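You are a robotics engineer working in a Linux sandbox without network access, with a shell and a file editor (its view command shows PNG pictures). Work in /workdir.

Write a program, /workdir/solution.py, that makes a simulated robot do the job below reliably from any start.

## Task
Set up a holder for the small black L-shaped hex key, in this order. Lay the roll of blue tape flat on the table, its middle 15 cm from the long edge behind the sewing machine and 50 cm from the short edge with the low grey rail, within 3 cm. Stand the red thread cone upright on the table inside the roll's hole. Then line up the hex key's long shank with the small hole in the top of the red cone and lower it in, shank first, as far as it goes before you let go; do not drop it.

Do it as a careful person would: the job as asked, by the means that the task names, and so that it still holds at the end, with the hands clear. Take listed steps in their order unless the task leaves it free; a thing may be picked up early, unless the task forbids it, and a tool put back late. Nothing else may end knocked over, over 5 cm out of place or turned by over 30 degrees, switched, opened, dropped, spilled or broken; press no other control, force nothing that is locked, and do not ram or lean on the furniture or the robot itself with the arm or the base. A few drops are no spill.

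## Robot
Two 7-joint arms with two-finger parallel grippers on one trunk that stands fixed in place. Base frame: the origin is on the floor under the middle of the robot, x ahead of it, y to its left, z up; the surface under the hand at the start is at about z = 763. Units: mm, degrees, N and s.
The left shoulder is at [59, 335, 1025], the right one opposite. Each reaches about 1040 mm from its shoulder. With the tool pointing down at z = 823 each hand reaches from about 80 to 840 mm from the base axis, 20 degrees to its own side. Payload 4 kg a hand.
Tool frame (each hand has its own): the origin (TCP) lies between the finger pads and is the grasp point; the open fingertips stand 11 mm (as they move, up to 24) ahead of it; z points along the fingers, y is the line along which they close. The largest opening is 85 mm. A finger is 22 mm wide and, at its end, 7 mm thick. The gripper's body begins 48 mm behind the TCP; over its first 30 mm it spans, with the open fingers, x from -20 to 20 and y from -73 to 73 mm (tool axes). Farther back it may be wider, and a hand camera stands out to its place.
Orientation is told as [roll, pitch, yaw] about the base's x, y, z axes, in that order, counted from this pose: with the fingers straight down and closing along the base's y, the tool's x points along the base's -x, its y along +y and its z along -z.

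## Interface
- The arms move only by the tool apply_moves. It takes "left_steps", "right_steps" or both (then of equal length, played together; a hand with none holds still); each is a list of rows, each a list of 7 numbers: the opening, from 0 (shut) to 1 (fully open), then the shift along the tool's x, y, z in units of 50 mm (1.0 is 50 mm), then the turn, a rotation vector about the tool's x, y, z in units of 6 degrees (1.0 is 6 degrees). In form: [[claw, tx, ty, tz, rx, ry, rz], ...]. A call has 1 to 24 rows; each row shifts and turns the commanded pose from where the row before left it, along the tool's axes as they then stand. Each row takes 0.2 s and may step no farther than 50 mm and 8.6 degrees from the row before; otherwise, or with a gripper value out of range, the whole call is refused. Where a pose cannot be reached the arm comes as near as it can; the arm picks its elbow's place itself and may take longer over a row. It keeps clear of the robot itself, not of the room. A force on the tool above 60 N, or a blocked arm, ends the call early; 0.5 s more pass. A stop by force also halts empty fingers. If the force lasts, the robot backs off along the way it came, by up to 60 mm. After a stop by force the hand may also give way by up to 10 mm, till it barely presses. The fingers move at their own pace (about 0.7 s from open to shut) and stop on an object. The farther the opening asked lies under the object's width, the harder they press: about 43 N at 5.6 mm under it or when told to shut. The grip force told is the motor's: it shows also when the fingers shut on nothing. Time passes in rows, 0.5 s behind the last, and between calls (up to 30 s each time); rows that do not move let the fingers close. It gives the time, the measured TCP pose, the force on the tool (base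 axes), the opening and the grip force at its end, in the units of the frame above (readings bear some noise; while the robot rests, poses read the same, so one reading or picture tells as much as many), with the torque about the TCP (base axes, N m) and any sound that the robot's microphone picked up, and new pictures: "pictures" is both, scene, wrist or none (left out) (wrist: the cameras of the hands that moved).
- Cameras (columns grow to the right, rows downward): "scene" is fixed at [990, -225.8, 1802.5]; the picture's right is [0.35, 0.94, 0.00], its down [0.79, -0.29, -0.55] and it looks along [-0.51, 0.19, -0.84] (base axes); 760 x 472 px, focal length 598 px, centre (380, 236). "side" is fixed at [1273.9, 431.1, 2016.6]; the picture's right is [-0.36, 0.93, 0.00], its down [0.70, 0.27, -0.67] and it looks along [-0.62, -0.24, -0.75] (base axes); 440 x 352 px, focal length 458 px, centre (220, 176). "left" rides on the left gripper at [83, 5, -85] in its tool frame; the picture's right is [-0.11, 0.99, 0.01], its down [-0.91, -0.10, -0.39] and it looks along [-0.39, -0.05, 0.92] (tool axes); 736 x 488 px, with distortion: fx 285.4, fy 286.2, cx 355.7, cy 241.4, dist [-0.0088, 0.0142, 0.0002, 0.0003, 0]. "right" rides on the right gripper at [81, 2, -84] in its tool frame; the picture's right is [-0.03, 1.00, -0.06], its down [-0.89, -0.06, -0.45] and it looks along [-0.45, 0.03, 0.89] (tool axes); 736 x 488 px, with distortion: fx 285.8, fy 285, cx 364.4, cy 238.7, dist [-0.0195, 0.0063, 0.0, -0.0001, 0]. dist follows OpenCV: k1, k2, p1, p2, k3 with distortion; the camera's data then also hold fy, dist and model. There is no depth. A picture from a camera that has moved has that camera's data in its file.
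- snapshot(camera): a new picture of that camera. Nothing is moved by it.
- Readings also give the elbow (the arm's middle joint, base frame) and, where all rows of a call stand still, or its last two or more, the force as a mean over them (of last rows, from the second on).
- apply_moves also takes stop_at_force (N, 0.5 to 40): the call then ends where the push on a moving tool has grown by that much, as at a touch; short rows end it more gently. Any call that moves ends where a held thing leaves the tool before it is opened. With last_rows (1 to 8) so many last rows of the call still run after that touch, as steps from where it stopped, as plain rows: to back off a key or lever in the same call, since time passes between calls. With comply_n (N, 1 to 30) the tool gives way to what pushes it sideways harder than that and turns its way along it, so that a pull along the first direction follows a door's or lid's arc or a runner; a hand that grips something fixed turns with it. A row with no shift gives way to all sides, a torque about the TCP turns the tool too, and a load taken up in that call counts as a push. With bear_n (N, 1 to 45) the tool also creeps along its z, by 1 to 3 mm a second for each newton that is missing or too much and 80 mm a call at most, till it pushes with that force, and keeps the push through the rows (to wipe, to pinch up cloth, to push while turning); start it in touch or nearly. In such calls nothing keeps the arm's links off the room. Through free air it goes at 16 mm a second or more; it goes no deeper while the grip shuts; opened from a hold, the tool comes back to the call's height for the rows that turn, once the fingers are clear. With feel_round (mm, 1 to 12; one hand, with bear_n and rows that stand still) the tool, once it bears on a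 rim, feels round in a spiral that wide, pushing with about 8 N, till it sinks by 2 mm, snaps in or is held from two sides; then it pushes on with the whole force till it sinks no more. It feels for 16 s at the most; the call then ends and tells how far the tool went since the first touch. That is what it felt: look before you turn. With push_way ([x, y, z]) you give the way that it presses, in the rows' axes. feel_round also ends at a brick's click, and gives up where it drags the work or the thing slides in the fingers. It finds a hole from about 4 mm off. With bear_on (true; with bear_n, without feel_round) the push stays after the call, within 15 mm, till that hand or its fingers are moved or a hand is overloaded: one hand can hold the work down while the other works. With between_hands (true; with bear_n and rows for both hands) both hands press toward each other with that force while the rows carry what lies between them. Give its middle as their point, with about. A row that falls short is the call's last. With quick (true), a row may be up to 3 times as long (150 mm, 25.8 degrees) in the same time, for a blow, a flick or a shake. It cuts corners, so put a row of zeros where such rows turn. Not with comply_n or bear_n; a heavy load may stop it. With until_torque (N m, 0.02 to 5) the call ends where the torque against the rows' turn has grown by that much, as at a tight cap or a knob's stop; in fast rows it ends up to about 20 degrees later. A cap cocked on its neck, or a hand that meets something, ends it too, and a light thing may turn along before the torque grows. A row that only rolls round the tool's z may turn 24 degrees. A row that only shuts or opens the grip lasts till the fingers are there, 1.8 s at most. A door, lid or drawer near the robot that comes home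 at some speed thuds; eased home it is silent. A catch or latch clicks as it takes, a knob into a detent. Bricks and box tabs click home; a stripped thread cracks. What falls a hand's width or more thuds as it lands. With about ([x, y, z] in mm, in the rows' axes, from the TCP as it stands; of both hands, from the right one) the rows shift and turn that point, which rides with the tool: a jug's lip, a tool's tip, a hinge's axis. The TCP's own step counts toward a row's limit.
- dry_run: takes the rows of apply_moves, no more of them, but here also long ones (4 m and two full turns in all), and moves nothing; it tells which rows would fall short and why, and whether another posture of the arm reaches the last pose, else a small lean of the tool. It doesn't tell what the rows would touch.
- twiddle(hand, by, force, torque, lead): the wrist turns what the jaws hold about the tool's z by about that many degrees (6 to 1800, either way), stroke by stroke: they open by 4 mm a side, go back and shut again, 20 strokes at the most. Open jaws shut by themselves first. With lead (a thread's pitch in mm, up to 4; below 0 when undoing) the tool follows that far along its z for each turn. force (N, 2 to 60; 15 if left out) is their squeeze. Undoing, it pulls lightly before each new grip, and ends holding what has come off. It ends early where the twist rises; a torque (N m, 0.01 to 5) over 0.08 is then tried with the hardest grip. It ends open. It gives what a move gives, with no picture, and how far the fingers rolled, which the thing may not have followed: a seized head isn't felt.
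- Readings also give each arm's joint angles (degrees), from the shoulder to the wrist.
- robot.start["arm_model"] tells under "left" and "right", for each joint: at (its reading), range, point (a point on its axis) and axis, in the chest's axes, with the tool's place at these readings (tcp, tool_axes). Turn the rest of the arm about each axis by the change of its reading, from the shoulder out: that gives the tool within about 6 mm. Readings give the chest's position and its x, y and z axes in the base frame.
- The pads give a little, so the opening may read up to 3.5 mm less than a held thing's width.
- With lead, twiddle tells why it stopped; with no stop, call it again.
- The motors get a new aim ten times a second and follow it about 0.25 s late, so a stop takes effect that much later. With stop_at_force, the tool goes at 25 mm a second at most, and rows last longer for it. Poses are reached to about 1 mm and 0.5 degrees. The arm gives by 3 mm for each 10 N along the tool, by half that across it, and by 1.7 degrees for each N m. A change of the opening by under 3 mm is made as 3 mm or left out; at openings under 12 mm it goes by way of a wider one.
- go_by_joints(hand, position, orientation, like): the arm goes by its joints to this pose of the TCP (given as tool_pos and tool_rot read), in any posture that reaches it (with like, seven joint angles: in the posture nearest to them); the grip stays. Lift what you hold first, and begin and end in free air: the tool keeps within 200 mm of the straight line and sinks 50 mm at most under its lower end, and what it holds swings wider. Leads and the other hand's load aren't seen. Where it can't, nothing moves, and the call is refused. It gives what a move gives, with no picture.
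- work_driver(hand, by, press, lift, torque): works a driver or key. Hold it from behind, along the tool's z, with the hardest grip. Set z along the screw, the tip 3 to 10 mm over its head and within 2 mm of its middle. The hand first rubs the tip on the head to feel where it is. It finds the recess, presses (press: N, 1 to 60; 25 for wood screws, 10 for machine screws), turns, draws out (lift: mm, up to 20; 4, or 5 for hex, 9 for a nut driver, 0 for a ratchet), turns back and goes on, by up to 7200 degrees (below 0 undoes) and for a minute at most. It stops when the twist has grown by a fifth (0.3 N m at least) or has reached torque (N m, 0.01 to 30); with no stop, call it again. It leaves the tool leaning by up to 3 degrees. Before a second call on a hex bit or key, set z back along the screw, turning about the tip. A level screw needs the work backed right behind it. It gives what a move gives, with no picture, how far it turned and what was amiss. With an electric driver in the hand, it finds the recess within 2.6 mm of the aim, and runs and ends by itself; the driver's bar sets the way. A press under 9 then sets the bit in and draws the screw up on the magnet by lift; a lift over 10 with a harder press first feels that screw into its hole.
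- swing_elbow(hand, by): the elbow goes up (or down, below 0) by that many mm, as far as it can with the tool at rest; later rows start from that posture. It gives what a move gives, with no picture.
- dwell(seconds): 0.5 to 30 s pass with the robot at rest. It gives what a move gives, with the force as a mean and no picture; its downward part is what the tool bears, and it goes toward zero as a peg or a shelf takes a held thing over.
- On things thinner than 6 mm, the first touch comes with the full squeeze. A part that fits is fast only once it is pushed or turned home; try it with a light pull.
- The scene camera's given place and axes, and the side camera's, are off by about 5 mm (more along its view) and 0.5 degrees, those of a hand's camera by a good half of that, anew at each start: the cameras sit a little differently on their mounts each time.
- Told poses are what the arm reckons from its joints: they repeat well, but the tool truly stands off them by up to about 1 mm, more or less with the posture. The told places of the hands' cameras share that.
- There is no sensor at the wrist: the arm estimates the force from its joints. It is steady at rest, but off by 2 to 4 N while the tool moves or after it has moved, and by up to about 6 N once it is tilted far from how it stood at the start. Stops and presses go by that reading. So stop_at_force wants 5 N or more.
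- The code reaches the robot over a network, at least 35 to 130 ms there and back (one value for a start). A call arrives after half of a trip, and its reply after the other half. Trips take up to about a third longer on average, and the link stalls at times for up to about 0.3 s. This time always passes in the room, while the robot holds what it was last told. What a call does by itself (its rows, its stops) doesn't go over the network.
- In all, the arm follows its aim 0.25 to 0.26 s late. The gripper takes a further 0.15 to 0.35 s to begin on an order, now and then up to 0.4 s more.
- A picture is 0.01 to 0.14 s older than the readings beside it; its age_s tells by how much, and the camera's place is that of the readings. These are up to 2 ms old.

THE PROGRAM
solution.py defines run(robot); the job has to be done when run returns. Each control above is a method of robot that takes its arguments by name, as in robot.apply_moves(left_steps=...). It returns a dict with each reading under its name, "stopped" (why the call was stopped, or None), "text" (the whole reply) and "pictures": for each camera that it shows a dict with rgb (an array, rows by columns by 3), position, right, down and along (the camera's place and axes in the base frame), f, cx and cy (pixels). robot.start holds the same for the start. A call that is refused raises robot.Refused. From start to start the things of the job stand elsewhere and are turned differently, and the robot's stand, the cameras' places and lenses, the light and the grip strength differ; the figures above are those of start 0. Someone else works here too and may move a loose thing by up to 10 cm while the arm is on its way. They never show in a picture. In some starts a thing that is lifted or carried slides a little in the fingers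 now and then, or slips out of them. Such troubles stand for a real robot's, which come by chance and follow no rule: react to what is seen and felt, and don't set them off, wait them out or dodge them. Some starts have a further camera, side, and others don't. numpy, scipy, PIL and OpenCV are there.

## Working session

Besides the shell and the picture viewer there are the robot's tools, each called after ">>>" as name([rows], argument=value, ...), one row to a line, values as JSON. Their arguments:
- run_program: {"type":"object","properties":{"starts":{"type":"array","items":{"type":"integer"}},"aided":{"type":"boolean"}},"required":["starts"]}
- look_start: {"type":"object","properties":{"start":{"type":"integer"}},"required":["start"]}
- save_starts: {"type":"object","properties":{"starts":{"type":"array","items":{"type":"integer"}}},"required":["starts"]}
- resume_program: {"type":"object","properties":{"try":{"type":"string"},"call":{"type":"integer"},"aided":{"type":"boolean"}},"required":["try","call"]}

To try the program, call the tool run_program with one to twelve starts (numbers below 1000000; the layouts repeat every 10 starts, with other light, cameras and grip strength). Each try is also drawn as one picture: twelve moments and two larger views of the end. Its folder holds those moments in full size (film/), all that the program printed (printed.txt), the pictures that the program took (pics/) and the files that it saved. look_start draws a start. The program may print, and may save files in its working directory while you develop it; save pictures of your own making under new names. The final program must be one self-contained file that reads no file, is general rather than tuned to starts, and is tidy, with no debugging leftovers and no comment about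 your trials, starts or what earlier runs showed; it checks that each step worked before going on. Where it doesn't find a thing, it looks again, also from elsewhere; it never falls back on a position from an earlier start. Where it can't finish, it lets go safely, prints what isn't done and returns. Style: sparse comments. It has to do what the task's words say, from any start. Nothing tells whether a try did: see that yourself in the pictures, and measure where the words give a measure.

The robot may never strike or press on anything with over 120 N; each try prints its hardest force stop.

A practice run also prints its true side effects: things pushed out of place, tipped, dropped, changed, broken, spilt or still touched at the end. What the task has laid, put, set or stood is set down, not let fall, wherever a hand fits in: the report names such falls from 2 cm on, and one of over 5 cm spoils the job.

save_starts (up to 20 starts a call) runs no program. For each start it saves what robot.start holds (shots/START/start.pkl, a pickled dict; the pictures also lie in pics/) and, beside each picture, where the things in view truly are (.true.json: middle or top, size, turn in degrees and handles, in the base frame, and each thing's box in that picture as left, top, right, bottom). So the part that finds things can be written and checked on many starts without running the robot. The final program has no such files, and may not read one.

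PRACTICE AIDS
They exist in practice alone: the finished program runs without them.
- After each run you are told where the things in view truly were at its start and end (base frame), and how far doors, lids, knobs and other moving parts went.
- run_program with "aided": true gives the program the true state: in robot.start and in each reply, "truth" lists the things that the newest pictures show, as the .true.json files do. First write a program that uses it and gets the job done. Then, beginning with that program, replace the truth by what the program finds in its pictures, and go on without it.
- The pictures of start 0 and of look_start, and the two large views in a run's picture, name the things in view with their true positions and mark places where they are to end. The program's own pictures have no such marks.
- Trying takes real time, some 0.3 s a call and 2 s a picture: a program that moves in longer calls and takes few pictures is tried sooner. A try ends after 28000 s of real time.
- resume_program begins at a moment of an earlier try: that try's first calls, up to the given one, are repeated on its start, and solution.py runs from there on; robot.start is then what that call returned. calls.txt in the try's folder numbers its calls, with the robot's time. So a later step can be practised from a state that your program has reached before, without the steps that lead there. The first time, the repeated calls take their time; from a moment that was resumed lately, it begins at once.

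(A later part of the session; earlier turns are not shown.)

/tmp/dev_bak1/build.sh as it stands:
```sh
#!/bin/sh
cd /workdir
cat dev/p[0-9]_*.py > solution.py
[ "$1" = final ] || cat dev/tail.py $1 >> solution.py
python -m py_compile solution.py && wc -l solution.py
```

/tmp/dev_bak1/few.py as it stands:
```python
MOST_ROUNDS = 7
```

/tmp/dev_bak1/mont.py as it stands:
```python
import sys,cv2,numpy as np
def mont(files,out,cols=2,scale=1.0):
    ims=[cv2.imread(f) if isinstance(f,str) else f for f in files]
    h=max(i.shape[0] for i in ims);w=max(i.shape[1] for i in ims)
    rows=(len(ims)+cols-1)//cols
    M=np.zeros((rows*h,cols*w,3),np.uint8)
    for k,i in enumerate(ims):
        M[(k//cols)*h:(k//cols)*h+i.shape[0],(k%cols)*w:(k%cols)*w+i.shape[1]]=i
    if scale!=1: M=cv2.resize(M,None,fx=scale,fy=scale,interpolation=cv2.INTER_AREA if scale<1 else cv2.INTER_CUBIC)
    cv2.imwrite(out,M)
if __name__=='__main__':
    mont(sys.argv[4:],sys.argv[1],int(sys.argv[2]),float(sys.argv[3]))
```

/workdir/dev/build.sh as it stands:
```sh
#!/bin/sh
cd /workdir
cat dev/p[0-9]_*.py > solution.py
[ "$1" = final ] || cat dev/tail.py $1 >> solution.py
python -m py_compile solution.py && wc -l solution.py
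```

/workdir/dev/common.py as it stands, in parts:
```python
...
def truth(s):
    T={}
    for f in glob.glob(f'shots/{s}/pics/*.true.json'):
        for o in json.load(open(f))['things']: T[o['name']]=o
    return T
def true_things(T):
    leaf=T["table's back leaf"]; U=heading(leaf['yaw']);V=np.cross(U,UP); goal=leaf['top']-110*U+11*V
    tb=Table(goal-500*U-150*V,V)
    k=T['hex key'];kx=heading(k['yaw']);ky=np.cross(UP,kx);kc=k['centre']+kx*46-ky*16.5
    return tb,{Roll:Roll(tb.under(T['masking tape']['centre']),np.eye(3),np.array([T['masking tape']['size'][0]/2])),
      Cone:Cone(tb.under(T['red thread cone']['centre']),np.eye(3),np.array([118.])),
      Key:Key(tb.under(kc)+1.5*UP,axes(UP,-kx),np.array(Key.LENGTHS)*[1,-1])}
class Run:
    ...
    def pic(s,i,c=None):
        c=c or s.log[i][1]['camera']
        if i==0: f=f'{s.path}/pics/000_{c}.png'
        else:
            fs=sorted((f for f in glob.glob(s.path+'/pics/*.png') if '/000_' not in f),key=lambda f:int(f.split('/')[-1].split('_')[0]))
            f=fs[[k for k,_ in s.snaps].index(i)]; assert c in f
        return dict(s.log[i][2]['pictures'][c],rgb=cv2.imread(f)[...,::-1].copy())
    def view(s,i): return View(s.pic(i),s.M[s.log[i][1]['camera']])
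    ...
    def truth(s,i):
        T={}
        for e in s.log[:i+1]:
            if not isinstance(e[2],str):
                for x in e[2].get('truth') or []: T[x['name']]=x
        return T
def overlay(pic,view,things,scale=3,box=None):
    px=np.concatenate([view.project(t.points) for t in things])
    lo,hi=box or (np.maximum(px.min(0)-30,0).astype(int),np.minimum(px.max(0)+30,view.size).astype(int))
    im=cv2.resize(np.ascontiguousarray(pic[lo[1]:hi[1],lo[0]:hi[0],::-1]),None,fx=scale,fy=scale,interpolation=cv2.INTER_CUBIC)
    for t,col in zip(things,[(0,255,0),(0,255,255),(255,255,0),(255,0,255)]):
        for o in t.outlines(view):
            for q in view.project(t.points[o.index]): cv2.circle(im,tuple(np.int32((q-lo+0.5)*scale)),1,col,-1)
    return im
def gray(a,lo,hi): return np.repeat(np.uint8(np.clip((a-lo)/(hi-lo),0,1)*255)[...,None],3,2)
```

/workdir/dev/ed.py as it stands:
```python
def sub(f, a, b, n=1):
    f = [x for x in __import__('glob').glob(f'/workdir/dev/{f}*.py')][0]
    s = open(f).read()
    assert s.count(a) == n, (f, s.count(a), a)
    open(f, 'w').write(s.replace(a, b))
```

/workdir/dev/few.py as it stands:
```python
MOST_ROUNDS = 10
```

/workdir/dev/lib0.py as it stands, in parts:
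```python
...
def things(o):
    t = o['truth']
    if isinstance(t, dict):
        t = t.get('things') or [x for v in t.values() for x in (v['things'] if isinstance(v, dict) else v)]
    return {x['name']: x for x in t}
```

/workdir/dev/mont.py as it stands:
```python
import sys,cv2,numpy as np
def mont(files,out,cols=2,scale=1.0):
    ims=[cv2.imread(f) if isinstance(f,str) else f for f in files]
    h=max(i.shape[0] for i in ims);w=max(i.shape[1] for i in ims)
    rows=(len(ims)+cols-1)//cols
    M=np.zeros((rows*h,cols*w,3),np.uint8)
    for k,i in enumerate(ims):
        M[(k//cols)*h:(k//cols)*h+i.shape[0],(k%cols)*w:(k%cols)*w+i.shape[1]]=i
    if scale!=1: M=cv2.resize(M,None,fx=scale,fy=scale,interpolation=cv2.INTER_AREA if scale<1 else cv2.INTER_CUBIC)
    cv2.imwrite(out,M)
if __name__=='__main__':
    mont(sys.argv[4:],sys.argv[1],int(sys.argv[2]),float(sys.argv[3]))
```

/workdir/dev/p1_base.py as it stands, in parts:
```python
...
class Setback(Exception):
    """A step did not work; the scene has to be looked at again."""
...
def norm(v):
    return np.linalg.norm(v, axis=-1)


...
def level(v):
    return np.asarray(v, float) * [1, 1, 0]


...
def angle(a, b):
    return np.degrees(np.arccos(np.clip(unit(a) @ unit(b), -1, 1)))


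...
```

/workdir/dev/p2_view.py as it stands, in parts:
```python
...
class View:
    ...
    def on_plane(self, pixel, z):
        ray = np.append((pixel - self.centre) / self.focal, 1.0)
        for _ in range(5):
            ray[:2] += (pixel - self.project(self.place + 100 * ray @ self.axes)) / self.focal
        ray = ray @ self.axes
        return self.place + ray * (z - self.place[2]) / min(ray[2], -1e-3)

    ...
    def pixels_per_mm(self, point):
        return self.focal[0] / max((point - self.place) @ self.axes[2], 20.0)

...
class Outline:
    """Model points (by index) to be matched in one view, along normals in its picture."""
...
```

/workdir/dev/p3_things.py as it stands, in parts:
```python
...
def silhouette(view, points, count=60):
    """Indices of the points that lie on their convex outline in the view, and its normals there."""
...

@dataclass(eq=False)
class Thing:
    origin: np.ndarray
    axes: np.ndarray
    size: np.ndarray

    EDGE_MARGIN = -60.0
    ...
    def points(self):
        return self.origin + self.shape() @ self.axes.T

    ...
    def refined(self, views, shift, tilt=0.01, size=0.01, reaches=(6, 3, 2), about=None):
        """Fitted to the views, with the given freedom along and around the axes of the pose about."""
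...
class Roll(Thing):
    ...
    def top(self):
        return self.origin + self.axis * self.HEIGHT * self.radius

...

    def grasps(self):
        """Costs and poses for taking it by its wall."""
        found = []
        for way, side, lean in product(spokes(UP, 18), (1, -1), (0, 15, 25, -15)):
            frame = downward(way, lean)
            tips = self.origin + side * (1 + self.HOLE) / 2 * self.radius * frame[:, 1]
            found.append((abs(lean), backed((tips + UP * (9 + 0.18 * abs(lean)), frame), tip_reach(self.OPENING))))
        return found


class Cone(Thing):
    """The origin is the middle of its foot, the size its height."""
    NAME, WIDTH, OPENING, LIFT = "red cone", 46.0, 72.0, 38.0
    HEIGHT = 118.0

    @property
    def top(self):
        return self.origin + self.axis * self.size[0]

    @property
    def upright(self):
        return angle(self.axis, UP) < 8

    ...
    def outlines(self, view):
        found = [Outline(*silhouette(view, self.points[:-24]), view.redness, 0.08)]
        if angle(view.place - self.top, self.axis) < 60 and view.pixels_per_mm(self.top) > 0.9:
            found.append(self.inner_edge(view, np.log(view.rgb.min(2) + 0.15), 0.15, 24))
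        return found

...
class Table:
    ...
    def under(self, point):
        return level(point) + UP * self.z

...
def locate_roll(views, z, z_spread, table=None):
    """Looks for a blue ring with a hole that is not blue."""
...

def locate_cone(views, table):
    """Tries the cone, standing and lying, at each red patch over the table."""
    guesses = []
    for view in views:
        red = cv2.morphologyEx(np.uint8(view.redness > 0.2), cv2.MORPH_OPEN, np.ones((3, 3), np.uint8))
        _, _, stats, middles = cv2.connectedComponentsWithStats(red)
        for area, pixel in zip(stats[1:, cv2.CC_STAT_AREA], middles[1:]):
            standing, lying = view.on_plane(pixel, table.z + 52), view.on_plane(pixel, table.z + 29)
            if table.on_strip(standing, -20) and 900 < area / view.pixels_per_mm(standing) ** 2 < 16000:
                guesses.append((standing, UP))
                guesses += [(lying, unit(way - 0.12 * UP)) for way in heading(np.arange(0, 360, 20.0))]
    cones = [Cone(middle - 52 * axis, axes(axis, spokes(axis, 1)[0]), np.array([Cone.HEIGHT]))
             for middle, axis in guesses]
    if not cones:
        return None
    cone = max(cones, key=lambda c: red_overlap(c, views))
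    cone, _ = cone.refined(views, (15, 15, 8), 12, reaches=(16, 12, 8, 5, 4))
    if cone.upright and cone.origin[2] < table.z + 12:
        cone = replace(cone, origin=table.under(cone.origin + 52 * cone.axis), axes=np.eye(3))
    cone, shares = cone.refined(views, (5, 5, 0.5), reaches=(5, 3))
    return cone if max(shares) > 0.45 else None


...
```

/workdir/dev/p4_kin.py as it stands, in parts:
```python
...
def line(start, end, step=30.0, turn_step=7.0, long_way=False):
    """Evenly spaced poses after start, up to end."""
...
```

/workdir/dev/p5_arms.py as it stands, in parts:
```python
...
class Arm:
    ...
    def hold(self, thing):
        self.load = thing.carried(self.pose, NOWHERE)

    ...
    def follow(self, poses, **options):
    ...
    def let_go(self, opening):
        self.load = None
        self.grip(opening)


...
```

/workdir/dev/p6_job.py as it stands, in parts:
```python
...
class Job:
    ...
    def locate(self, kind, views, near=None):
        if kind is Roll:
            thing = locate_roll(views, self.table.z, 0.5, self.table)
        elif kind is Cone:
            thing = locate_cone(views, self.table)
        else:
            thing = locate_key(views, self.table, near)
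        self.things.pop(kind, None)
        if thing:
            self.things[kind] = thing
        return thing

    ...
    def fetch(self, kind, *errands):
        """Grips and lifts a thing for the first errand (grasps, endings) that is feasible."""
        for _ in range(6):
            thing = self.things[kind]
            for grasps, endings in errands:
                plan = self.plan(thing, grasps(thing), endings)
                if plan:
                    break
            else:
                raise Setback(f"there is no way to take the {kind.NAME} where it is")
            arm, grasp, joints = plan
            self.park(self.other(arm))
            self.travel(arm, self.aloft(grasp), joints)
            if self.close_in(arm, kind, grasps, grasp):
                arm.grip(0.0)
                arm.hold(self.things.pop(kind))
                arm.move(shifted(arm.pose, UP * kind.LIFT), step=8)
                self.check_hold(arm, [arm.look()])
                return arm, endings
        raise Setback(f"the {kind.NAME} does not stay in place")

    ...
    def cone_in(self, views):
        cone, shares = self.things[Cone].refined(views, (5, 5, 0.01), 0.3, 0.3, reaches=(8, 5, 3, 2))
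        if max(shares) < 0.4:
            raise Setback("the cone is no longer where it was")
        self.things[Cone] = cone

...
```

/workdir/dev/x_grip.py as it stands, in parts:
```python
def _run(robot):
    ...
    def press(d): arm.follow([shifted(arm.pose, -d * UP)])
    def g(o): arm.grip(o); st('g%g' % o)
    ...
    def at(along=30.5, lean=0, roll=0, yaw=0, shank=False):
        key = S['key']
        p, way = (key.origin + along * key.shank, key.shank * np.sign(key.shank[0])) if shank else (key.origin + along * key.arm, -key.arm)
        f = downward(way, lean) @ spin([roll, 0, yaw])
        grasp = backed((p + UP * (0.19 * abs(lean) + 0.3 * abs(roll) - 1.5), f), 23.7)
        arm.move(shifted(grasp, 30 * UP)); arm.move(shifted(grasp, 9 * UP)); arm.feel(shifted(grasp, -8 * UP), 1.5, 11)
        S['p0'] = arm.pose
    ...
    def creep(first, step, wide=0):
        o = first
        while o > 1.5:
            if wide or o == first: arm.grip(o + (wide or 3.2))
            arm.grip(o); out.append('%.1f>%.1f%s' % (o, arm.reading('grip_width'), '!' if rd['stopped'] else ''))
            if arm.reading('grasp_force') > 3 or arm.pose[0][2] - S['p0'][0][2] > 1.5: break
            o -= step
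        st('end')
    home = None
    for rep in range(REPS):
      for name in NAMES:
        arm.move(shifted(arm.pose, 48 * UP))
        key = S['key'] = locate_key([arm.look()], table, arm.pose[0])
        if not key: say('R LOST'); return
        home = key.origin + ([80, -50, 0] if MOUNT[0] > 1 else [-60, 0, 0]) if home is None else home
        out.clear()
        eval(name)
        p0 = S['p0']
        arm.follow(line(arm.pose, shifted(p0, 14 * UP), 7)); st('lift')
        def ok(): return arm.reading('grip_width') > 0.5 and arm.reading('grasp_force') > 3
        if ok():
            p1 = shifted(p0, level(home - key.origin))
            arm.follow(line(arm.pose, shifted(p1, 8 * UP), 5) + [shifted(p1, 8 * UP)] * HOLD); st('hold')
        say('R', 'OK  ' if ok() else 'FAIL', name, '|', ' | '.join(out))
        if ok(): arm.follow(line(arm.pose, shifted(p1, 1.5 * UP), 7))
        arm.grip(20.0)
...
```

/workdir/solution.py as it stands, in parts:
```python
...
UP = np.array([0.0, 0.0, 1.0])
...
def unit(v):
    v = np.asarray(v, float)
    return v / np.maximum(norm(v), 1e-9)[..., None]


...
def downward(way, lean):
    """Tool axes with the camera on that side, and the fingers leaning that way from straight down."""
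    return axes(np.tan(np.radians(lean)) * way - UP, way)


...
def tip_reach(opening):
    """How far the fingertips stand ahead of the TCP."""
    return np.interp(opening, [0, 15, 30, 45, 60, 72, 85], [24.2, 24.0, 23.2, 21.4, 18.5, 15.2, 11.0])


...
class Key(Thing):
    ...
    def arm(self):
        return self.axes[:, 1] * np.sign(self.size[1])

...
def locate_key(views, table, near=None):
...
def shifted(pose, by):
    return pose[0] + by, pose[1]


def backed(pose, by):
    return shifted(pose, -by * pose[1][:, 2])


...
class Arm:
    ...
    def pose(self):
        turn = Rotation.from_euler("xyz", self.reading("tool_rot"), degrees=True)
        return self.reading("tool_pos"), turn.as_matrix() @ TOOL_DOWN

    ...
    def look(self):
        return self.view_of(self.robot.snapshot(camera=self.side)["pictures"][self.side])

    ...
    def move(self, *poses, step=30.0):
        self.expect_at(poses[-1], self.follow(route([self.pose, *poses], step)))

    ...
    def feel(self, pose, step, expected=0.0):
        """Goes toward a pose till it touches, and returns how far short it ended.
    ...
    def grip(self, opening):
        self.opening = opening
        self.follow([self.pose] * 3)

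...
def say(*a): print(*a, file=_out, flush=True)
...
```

```bash
cd /workdir && python - <<'E'
s=open('dev/x_grip.py').read()
s=s.replace("        if not key: say('R LOST'); return\n", """        if not key:
            arm.move(shifted(arm.pose, 90 * UP)); key = S['key'] = locate_key([arm.look()], table, arm.pose[0])
        if not key: say('R LOST'); return
""")
s=s.replace("    def gw(", '''    def corner():
        key = S['key']; d = unit(key.arm + key.shank); w = np.cross(d, UP)
        f = downward(w * np.sign(w @ -key.arm), 0)
        arm.opening = 22
        grasp = backed((key.origin + 7 * d - UP * 1.5, f), tip_reach(22))
        arm.move(shifted(grasp, 30 * UP)); arm.move(shifted(grasp, 9 * UP)); arm.feel(shifted(grasp, -8 * UP), 1.5, 11)
        S['p0'] = arm.pose
    def gw(''')
s=s.replace("        eval(name)\n","        try: eval(name)\n        except Setback: arm.grip(20.0); continue\n")
open('dev/x_grip.py','w').write(s)
E
cat > dev/res.sh <<'E'
#!/bin/sh
d=$(ls -d /workdir/runs/* | tail -${2:-1} | head -1)
echo $d; grep '^R' $d/dev.txt | sort -s -k3,3 -b | awk '{n=$3; if(n!=p) print "## " n; p=n; $1="";$3="";$4=""; print}' | cut -c1-${1:-150}
E
chmod +x dev/res.sh
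dev/build.sh dev/x_grip.py; cat >> solution.py <<'E'

REPS, HOLD = 5, 6
NAMES = ['at(),g(4.5),press(3),g(0)', 'at(),g(8),press(5),creep(4.8,0.3,3.5)', 'at(),g(4.5),press(13),g(0)', 'at(),press(-0.8),g(4.5),g(0)', 'at(14.5,lean=30),g(4.5),press(3),g(0)', 'at(30,lean=-45),g(4.5),press(3),g(0)', 'at(16),g(4.5),press(3),g(0)']
E
```

```text
1608 solution.py
```

>>> resume_program(try="006_start1", call=199)

```text
start 1: the program ran to its end; ended at 893 s after 380 calls; force stops 3, the hardest at 89 N; side effects: the hand isn't clear of hex key; picture: runs/016_start1/film.png
truly, at the start (base frame, mm): masking tape middle [706.0, -33.0, 765.0], turned -5.0 degrees; table's back leaf top [739.0, 37.0, 752.0], turned 45.0 degrees; red thread cone middle [803.0, 217.0, 811.0], turned 128.0 degrees; hex key middle [413.0, -147.0, 753.0], turned 124.0 degrees
truly, at the end (base frame, mm): masking tape middle [665.0, -51.0, 765.0], turned -3.0 degrees; table's back leaf top [739.0, 37.0, 752.0], turned 45.0 degrees; red thread cone middle [664.0, -50.0, 811.0], turned 128.0 degrees; hex key middle [496.0, -286.0, 753.0], turned 135.0 degrees; brown patch middle [597.0, -480.0, 768.0], its own corners [[553.0, -556.0, 768.0], [680.0, -509.0, 768.0], [641.0, -403.0, 768.0], [513.0, -451.0, 768.0]], 100% lying open; brown patch middle [597.0, -482.0, 767.0], its own corners [[557.0, -560.0, 767.0], [681.0, -507.0, 767.0], [629.0, -401.0, 767.0], [512.0, -457.0, 767.0]], 100% lying open; tied bundle of patches middle [599.0, -483.0, 759.0], turned 17.0 degrees; tied bundle of patches middle [747.0, -355.0, 770.0], turned 47.0 degrees; tied bundle of patches middle [748.0, -357.0, 805.0], turned 48.0 degrees; tied bundle of patches middle [744.0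, -357.0, 837.0], turned 46.0 degrees; brown patch middle [746.0, -358.0, 856.0], its own corners [[749.0, -446.0, 856.0], [832.0, -338.0, 856.0], [743.0, -269.0, 856.0], [660.0, -377.0, 856.0]], 100% lying open; brown patch middle [746.0, -359.0, 854.0], its own corners [[750.0, -445.0, 853.0], [834.0, -347.0, 854.0], [751.0, -271.0, 854.0], [659.0, -370.0, 854.0]], 100% lying open; brown patch middle [747.0, -360.0, 855.0], its own corners [[739.0, -448.0, 855.0], [834.0, -360.0, 855.0], [756.0, -272.0, 855.0], [660.0, -368.0, 855.0]], 100% lying open; blue thread cone middle [957.0, 207.0, 811.0], turned 86.0 degrees; tied bundle of patches middle [687.0, -633.0, 770.0], turned 35.0 degrees; tied bundle of patches middle [685.0, -635.0, 807.0], turned 34.0 degrees
```

```bash
cd /workdir && dev/res.sh 170
```

```text
/workdir/runs/016_start1
## at(),g(4.5),press(13),g(0)
 OK   g4.5 z0.1 w4.0 g0 F0 | g0 z-0.1 w2.8 g86 F31 | lift z1.0 w2.8 g86 F-1 | hold z8.4 w2.8 g86 F-1
 FAIL   g4.5 z0.0 w4.0 g0 F0 | g0 z0.0 w2.8 g86 F30 | lift z2.7 w0.0 g73 F-1 STOP
 FAIL   g4.5 z0.0 w4.0 g0 F-1 | g0 z1.4 w0.0 g82 F31 | lift z2.2 w0.0 g82 F6
 OK   g4.5 z0.1 w5.2 g0 F0 | g0 z-0.3 w2.8 g86 F30 | lift z0.8 w2.8 g85 F-2 | hold z8.4 w2.8 g86 F-1
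 OK   g4.5 z0.0 w4.0 g0 F-1 | g0 z-0.3 w3.2 g87 F30 | lift z0.7 w3.2 g86 F-2 | hold z8.4 w3.2 g86 F-2
## at(),g(4.5),press(3),g(0)
 FAIL   g4.5 z0.0 w4.8 g0 F1 | g0 z2.6 w0.0 g73 F2 STOP | lift z13.1 w0.0 g72 F-2
 OK   g4.5 z0.0 w4.0 g0 F0 | g0 z-0.2 w2.8 g86 F8 | lift z11.5 w2.8 g86 F-2 | hold z7.7 w2.8 g86 F0
 FAIL   g4.5 z0.1 w4.0 g0 F-0 | g0 z-0.3 w0.0 g73 F7 | lift z8.2 w0.0 g73 F-2 STOP
 OK   g4.5 z0.1 w4.0 g0 F0 | g0 z-0.1 w2.8 g86 F5 | lift z11.3 w2.8 g86 F-2 | hold z7.5 w2.8 g86 F0
 OK   g4.5 z0.0 w4.0 g0 F0 | g0 z-0.2 w2.4 g86 F6 | lift z11.0 w2.4 g86 F-1 | hold z8.2 w2.8 g86 F-1
## at(),g(8),press(5),creep(4.8,0.3,3.5)
 OK   g8 z0.0 w8.0 g0 F0 | 4.8>2.8 | end z-0.2 w2.8 g49 F13 | lift z8.8 w2.8 g49 F-2 | hold z7.5 w2.8 g49 F-1
 OK   g8 z0.1 w8.0 g0 F1 | 4.8>2.4 | end z-0.2 w2.4 g14 F12 | lift z9.3 w2.4 g13 F-3 | hold z7.8 w2.4 g14 F-1
 OK   g8 z0.1 w8.0 g0 F1 | 4.8>2.8 | end z-0.1 w2.8 g50 F12 | lift z8.9 w2.8 g50 F-2 | hold z8.1 w2.8 g50 F-1
 FAIL   g8 z0.2 w8.0 g0 F0 | 4.8>4.4! | 4.5>4.4 | end z2.6 w4.4 g0 F-1 | lift z14.1 w4.4 g0 F-2
 FAIL   g8 z0.2 w8.0 g0 F2 | 4.8>4.0! | end z2.7 w4.0 g0 F3 STOP | lift z13.5 w4.0 g0 F-2
## at(),press(-0.8),g(4.5),g(0)
 FAIL   g4.5 z0.7 w4.0 g0 F-0 | g0 z2.4 w0.0 g82 F3 | lift z12.9 w0.0 g72 F-2 STOP
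 FAIL   g4.5 z1.1 w4.0 g0 F-1 | g0 z2.4 w0.0 g82 F4 | lift z12.0 w0.0 g73 F-2 STOP
 FAIL   g4.5 z1.1 w4.0 g0 F-1 | g0 z2.5 w0.0 g82 F3 | lift z12.4 w0.0 g73 F-2 STOP
 FAIL   g4.5 z0.4 w4.0 g0 F-1 | g0 z2.5 w0.0 g82 F2 | lift z12.2 w0.0 g73 F-2 STOP
 FAIL   g4.5 z1.0 w4.0 g0 F-0 | g0 z2.4 w0.0 g82 F2 | lift z12.2 w0.0 g73 F-2 STOP
## at(14.5,lean=30),g(4.5),press(3),g(0)
 FAIL   g4.5 z2.7 w4.0 g0 F-0 STOP | g0 z2.3 w0.0 g82 F5 | lift z11.3 w0.0 g73 F-2 STOP
 FAIL   g4.5 z0.0 w4.0 g0 F0 | g0 z2.1 w0.0 g82 F10 | lift z9.1 w0.0 g73 F-2 STOP
 FAIL   g4.5 z0.0 w4.0 g0 F-0 | g0 z2.3 w0.0 g82 F12 | lift z8.0 w0.0 g73 F-2 STOP
 FAIL   g4.5 z0.0 w4.0 g0 F1 | g0 z2.2 w0.0 g82 F11 | lift z9.0 w0.0 g73 F-2 STOP
 FAIL   g4.5 z0.0 w4.0 g0 F-1 | g0 z2.3 w0.0 g82 F12 | lift z8.6 w0.0 g72 F-2 STOP
## at(16),g(4.5),press(3),g(0)
 FAIL   g4.5 z0.0 w4.0 g0 F0 | g0 z2.3 w0.0 g82 F6 STOP60 | lift z11.8 w0.0 g72 F-2 STOP
 FAIL   g4.5 z0.0 w4.0 g0 F0 | g0 z2.5 w0.0 g82 F10 | lift z8.8 w0.0 g73 F-2 STOP
 OK   g4.5 z0.7 w3.2 g14 F1 | g0 z0.5 w3.2 g13 F6 | lift z10.6 w3.2 g13 F-2 | hold z7.9 w3.2 g13 F0
 FAIL   g4.5 z0.0 w4.0 g0 F-0 | g0 z2.3 w0.0 g73 F4 STOP60 | lift z12.4 w0.0 g73 F-3
 OK   g4.5 z0.6 w3.2 g14 F1 | g0 z0.5 w3.2 g13 F8 | lift z10.6 w3.2 g14 F-2 | hold z7.9 w3.2 g14 F-0
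## at(30,lean=-45),g(4.5),press(3),g(0)
 FAIL   g4.5 z2.3 w0.0 g8 F4 | g0 z2.1 w0.0 g9 F9 | lift z9.6 w0.0 g26 F-1 STOP
 FAIL   g4.5 z0.1 w3.2 g14 F0 | g0 z2.2 w0.0 g8 F9 | lift z9.1 w0.0 g2 F-3 STOP
 FAIL   g4.5 z2.6 w0.0 g8 F4 | g0 z2.4 w0.0 g8 F9 | lift z9.0 w0.0 g2 F-3 STOP
 FAIL   g4.5 z2.1 w0.0 g8 F3 | g0 z2.0 w0.0 g9 F8 | lift z8.8 w4.0 g0 F-3 STOP
 FAIL   g4.5 z2.6 w0.0 g8 F4 | g0 z2.4 w0.0 g9 F9 | lift z8.7 w0.0 g2 F-3 STOP
```

```bash
cd /workdir && cat > /tmp/t.py <<'E'
exec(open('dev/common.py').read())
for name in ('007_start2','007_start1','007_start3','007_start4'):
    R=Run(name); T=R.truth(0); tb,_=true_things(truth(int(name[-1])))
    n=0
    for (i,a),(j,b) in zip(R.snaps,R.snaps[1:]):
        if j==i+1 and a=='right' and b=='left' and R.pose(i)[0][2]>1000 and R.pose(j)[0][2]>1000:
            n+=1
            if n>4: break
            views=[R.view(i),R.view(j)]
            c=R.truth(j)['red thread cone']
            g=Cone(tb.under(c['centre'])+[6,-5,0],np.eye(3),np.array([118.]))
            free,s1=g.refined(views,(15,15,8),12,reaches=(16,12,8,5,4))
            up,s2=g.refined(views,(15,15,0.5),reaches=(16,12,8,5,4))
            print(name,i,'free tilt %.1f z %.1f'%(angle(free.axis,UP),free.origin[2]-tb.z),np.array(s1),'up',up.origin-tb.under(c['centre']),np.array(s2))
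E
python /tmp/t.py; grep -n -B12 -A3 'no longer' runs/007_start1/dev.txt | cut -c1-200 | head -60
```

```text
007_start2 3 free tilt 0.5 z 4.1 [0.38 1.  ] up [-0.48  0.6   0.11] [0.43 1.  ]
007_start2 12 free tilt 0.2 z 1.9 [0.5 1. ] up [-0.43  0.61  0.09] [0.48 1.  ]
007_start2 35 free tilt 0.6 z 3.9 [0.58 1.  ] up [-0.21  0.78  0.02] [0.6 1. ]
007_start2 58 free tilt 11.5 z 9.3 [0.82 0.52] up [-0.89 -4.05 -0.17] [0.22 0.8 ]
007_start1 3 free tilt 0.6 z -1.7 [0.83 0.93] up [-1.18 -3.31 -0.  ] [0.83 1.  ]
007_start1 12 free tilt 0.5 z -0.4 [0.85 1.  ] up [-0.32 -3.51  0.  ] [0.85 1.  ]
007_start1 35 free tilt 0.7 z -1.5 [0.83 0.95] up [-0.85 -3.43 -0.07] [0.83 1.  ]
007_start1 45 free tilt 0.2 z -3.9 [0.8 1. ] up [ 0.97 -3.46 -0.16] [0.85 1.  ]
007_start3 3 free tilt 0.1 z -0.8 [0.87 0.9 ] up [-0.54  0.    0.09] [0.82 0.9 ]
007_start3 12 free tilt 0.2 z -0.4 [0.87 0.9 ] up [-0.54 -0.05  0.11] [0.85 0.9 ]
007_start3 35 free tilt 0.1 z -0.7 [0.87 0.88] up [-0.7   0.39  0.15] [0.77 0.9 ]
007_start3 58 free tilt 6.5 z 6.6 [0.85 0.68] up [-0.52 -0.08  0.08] [0.85 0.65]
007_start4 3 free tilt 0.1 z -2.4 [0.68 1.  ] up [ 1.29 -1.25 -0.32] [0.63 1.  ]
007_start4 12 free tilt 0.1 z -2.4 [0.7 1. ] up [ 1.13 -1.23 -0.4 ] [0.7  0.97]
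007_start4 35 free tilt 0.1 z -2.6 [0.7 1. ] up [ 1.13 -1.25 -0.42] [0.7 1. ]
007_start4 59 free tilt 6.5 z 5.9 [0.85 0.72] up [ 0.41 -5.07  0.07] [0.68 0.78]
45-   #32 apply right t 60.0 [617.9 -43.3 982.3] F [-1.7, -0.5, -1.2] w 45.2 0.0 q [26. 48. -2. 45.  0. 87. 53.]  
46-   #33 go_by right t 64.1 [ 445.  -240.9 1095. ] F [-0.5, 0.0, 0.6] w 45.2 0.0 q [ -3. -11.   1. 120. -34.  42.  41.] dq 1 
47-   #34 apply right t 66.0 [ 445.5 -240.6 1095.1] F [-1.0, -0.5, 0.1] w 85.2 0.0 q [ -3. -10.   1. 120. -34.  42.  41.]  
48- locate 2 roll at [664.2 -51.1 765.6] size [59.3] tilt 0.0  ERR [-0.8 -2.1  0.6] true tilt 0 size 117.0
49- locate 2 red cone at [801.4 213.7 811.2] size [118.] tilt 0.0  ERR [-1.6 -3.3  0.2] true tilt 0 size 68.0
50- locate 2 hex key NONE
51-== stand_cone
52-   #37 go_by left t 68.8 [767.8 213.8 982.3] F [-1.0, 0.4, 2.1] w 85.2 0.0 q [ 10.  50.  -0.  42.   3.  73. -11.] dq 0 
53-   #38 apply left t 70.1 [769.7 213.4 973.4] F [-1.4, 0.9, 1.2] w 72.4 0.2 q [ 10.  51.  -0.  42.   3.  72. -11.]  
54- locate 1 red cone at [804.5 214.8 811.3] size [118.] tilt 0.0  ERR [ 1.5 -2.2  0.3] true tilt 0 size 68.0
55-   #40 apply left t 71.8 [792.6 215.2 905.1] F [-0.8, 0.8, 0.5] w 72.4 0.0 q [ 10.  57.  -0.  42.   3.  66. -11.]  
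56- locate 1 red cone NONE
57:!! SETBACK the red cone is no longer where it was
58-== recover
59-== survey
60-   #42 apply left t 73.2 [771.  215.1 982. ] F [-2.8, 1.3, -0.1] w 72.4 0.1 q [ 10.  51.  -0.  41.   3.  74. -10.]  
```

```bash
cd /workdir && cat > /tmp/t.py <<'E'
exec(open('dev/common.py').read())
R=Run('007_start1'); tb,_=true_things(truth(1))
v=R.view(41); p=R.pic(41)['rgb']
c=R.truth(41)['red thread cone']
g=Cone(tb.under(c['centre']),np.eye(3),np.array([118.]))
print(g.refined([v],(5,5,0.5),reaches=(5,3))[1])
red = cv2.morphologyEx(np.uint8(v.redness > 0.2), cv2.MORPH_OPEN, np.ones((3, 3), np.uint8))
_, _, stats, middles = cv2.connectedComponentsWithStats(red)
for area, pixel in zip(stats[1:, cv2.CC_STAT_AREA], middles[1:]):
    st=v.on_plane(pixel, tb.z + 52); print(area, area / v.pixels_per_mm(st) ** 2, st-g.origin)
mont([p[...,::-1],gray(v.redness,0,0.5)],'dev/m1.png',2,1.0)
E
python /tmp/t.py
```

```text
[np.float64(0.6666666666666666)]
5306 3402.5840275802952 [ 3.75  5.07 52.  ]
138 94.9709143980906 [-50.2  -23.78  52.  ]
```

View /workdir/dev/m1.png

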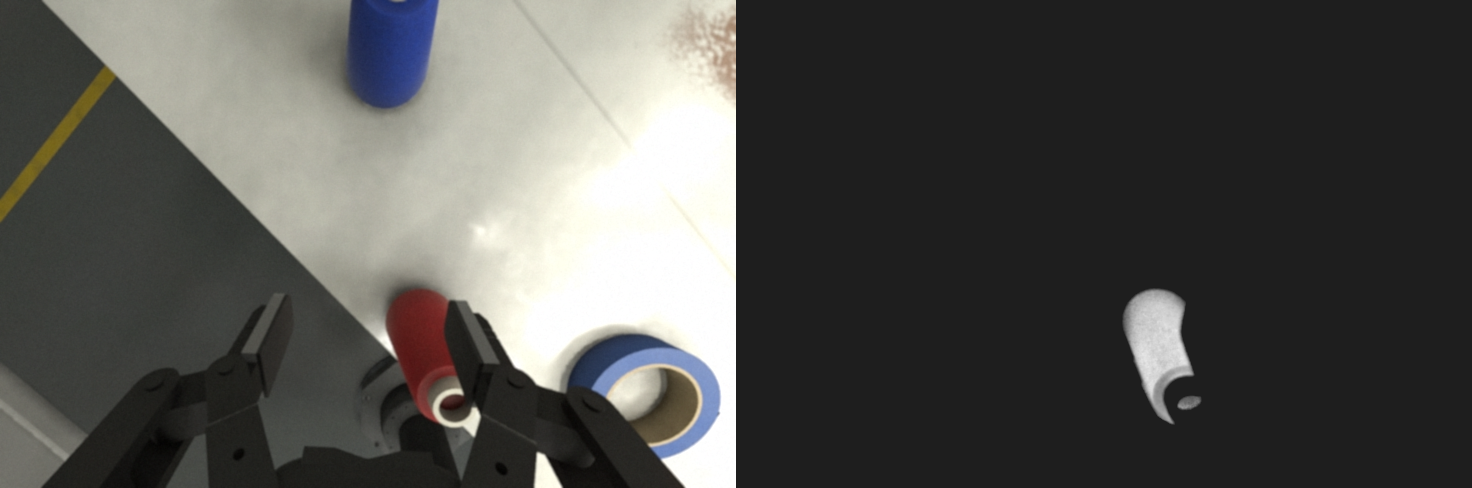

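```bash
cd /workdir && cat > /tmp/e.py <<'E'
exec(open('dev/ed.py').read())
sub('p3','''    def grasps(self):
        """Costs and poses for taking it by its wall."""''','''    def hides(self, view, points):
        rays, depths = view.place - points, self.top[2] - points[:, 2]
        passed = points + rays * np.linspace(0, depths / rays[:, 2], 6)[..., None]
        radii = norm(level(passed - self.origin)) / self.radius
        return (depths > 0) & ((radii > self.HOLE - 0.03) & (radii < 1.03)).any(0)

    def grasps(self):
        """Costs and poses for taking it by its wall."""''')
sub('p3','''class Cone(Thing):
    """The origin is the middle of its foot, the size its height."""
''','''@dataclass(eq=False)
class Cone(Thing):
    """The origin is the middle of its foot, the size its height."""
    roll: Roll = None

''')
sub('p3','''        found = [Outline(*silhouette(view, self.points[:-24]), view.redness, 0.08)]
''','''        index, normals = silhouette(view, self.points[:-24])
        shown = ~self.roll.hides(view, self.points[index]) if self.roll else slice(None)
        found = [Outline(index[shown], normals[shown], view.redness, 0.08)]
''')
sub('p3','def locate_cone(views, table):','def locate_cone(views, table, roll):')
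sub('p3','np.array([Cone.HEIGHT]))\n','np.array([Cone.HEIGHT]), roll)\n')
sub('p3','return angle(self.axis, UP) < 8','return angle(self.axis, UP) < 14')
sub('p3','cone.origin[2] < table.z + 12','cone.origin[2] < table.z + 15')
sub('p6','locate_cone(views, self.table)','locate_cone(views, self.table, self.things.get(Roll))')
sub('p6','''                arm.grip(0.0)
                arm.hold(self.things.pop(kind))
                arm.move(shifted(arm.pose, UP * kind.LIFT), step=8)
''','''                rest = arm.pose
                if kind is Key:
                    arm.grip(4.8)
                    arm.follow([shifted(arm.pose, -3 * UP)])
                arm.grip(0.0)
                arm.hold(self.things.pop(kind))
                arm.follow(line(arm.pose, shifted(rest, UP * kind.LIFT), 8))
                if not arm.loaded:
                    arm.let_go(kind.OPENING)
                    arm.move(backed(rest, 120))
                    if self.locate(kind, [arm.look()], rest[0]):
                        continue
                    raise Setback(f"the {kind.NAME} got away")
''')
E
python /tmp/e.py; cat > /tmp/t.py <<'E'
exec(open('dev/common.py').read())
for name,i in (('007_start2',58),('007_start3',58),('007_start4',59)):
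    R=Run(name); tb,_=true_things(truth(int(name[-1])))
    views=[R.view(i),R.view(i+1)]
    roll=locate_roll(views,tb.z,0.5,tb)
    c=R.truth(i+1)['red thread cone']
    g=Cone(tb.under(c['centre'])+[6,-5,0],np.eye(3),np.array([118.]),roll)
    free,s1=g.refined(views,(15,15,8),12,reaches=(16,12,8,5,4))
    up=locate_cone(views,tb,roll)
    print(name,i,'free tilt %.1f z %.1f'%(angle(free.axis,UP),free.origin[2]-tb.z),np.array(s1),'up',up.origin-tb.under(c['centre']),up.axis)
E
python /tmp/t.py; dev/build.sh dev/few.py
```

```text
007_start2 58 free tilt 0.9 z -3.9 [0.35 0.75] up [-0.22  6.89  0.04] [-0.  0.  1.]
007_start3 58 free tilt 1.7 z -1.4 [0.8  0.79] up [-0.54 -0.27 -0.02] [-0. -0.  1.]
007_start4 59 free tilt 1.6 z -3.9 [0.79 0.86] up [ 0.47 -3.5  -0.08] [-0. -0.  1.]
1564 solution.py
```

```bash
cd /workdir && cat > /tmp/t.py <<'E'
exec(open('dev/common.py').read())
ims=[]
for name,i in (('007_start2',58),('007_start4',59)):
    R=Run(name); tb,_=true_things(truth(int(name[-1])))
    views=[R.view(i),R.view(i+1)]
    roll=locate_roll(views,tb.z,0.5,tb)
    up=locate_cone(views,tb,roll)
    for k in (0,1):
        im=overlay(R.pic(i+k)['rgb'],views[k],[up,roll],3); ims.append(im)
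        ims.append(overlay(gray(views[k].redness,0,0.6),views[k],[up,roll],3))
mont(ims,'dev/m1.png',4,1.0)
E
python /tmp/t.py
```

```text
(no output)
```

View /workdir/dev/m1.png

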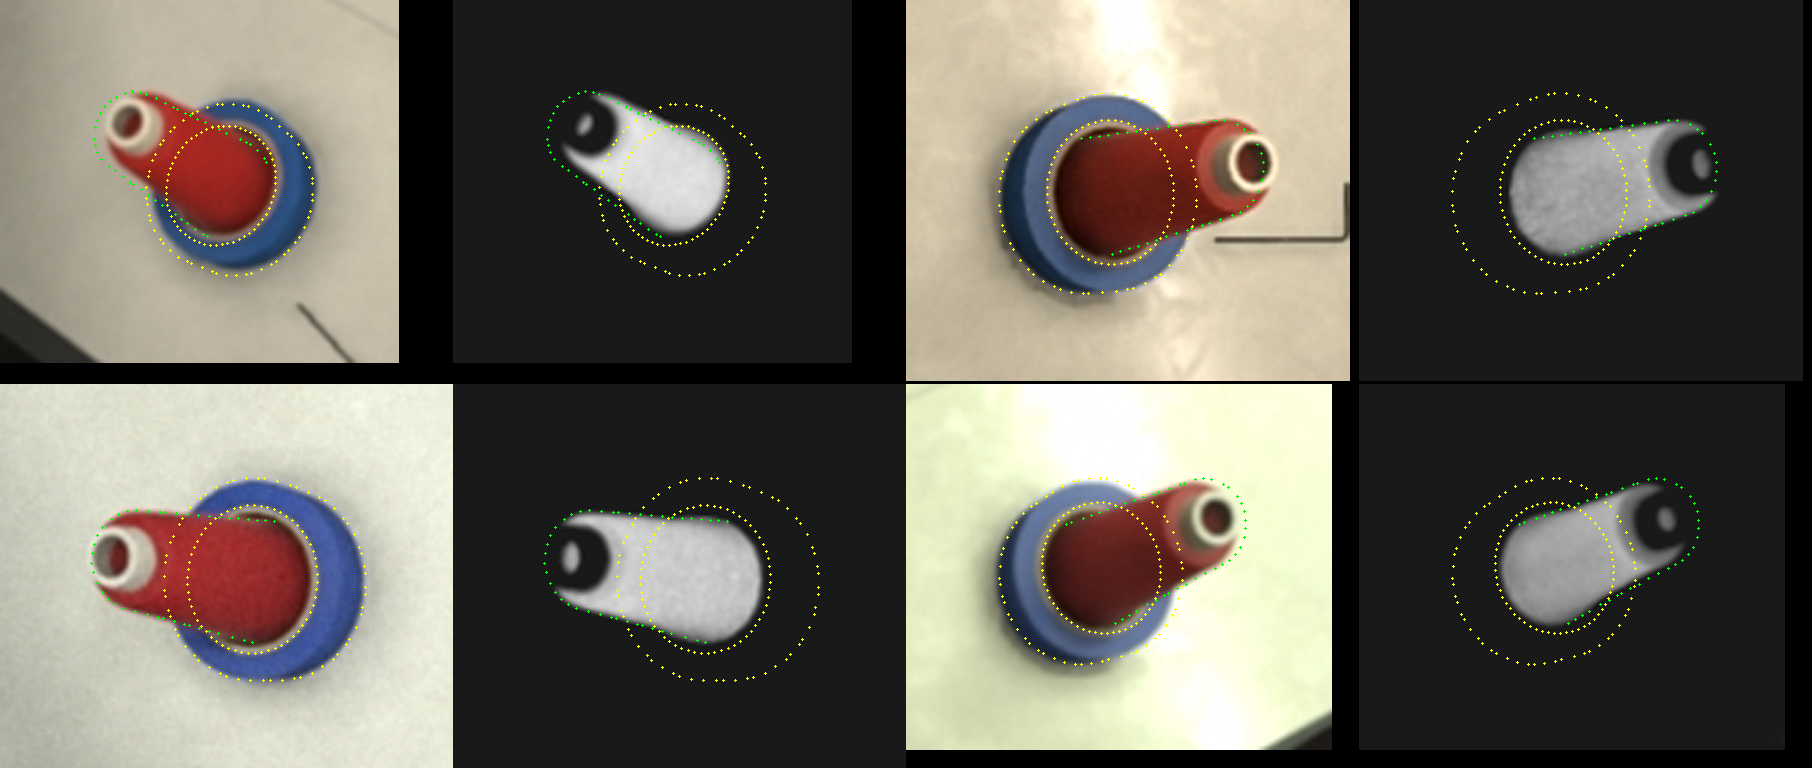

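```bash
cd /workdir && cat > /tmp/e.py <<'E'
exec(open('dev/ed.py').read())
sub('p6','refined(views, (5, 5, 0.01), 0.3, 0.3, reaches=(8, 5, 3, 2))','refined(views, (8, 8, 0.01), 0.3, 0.3, reaches=(12, 8, 5, 3, 2))')
E
python /tmp/e.py; dev/build.sh dev/few.py
```

```text
1564 solution.py
```

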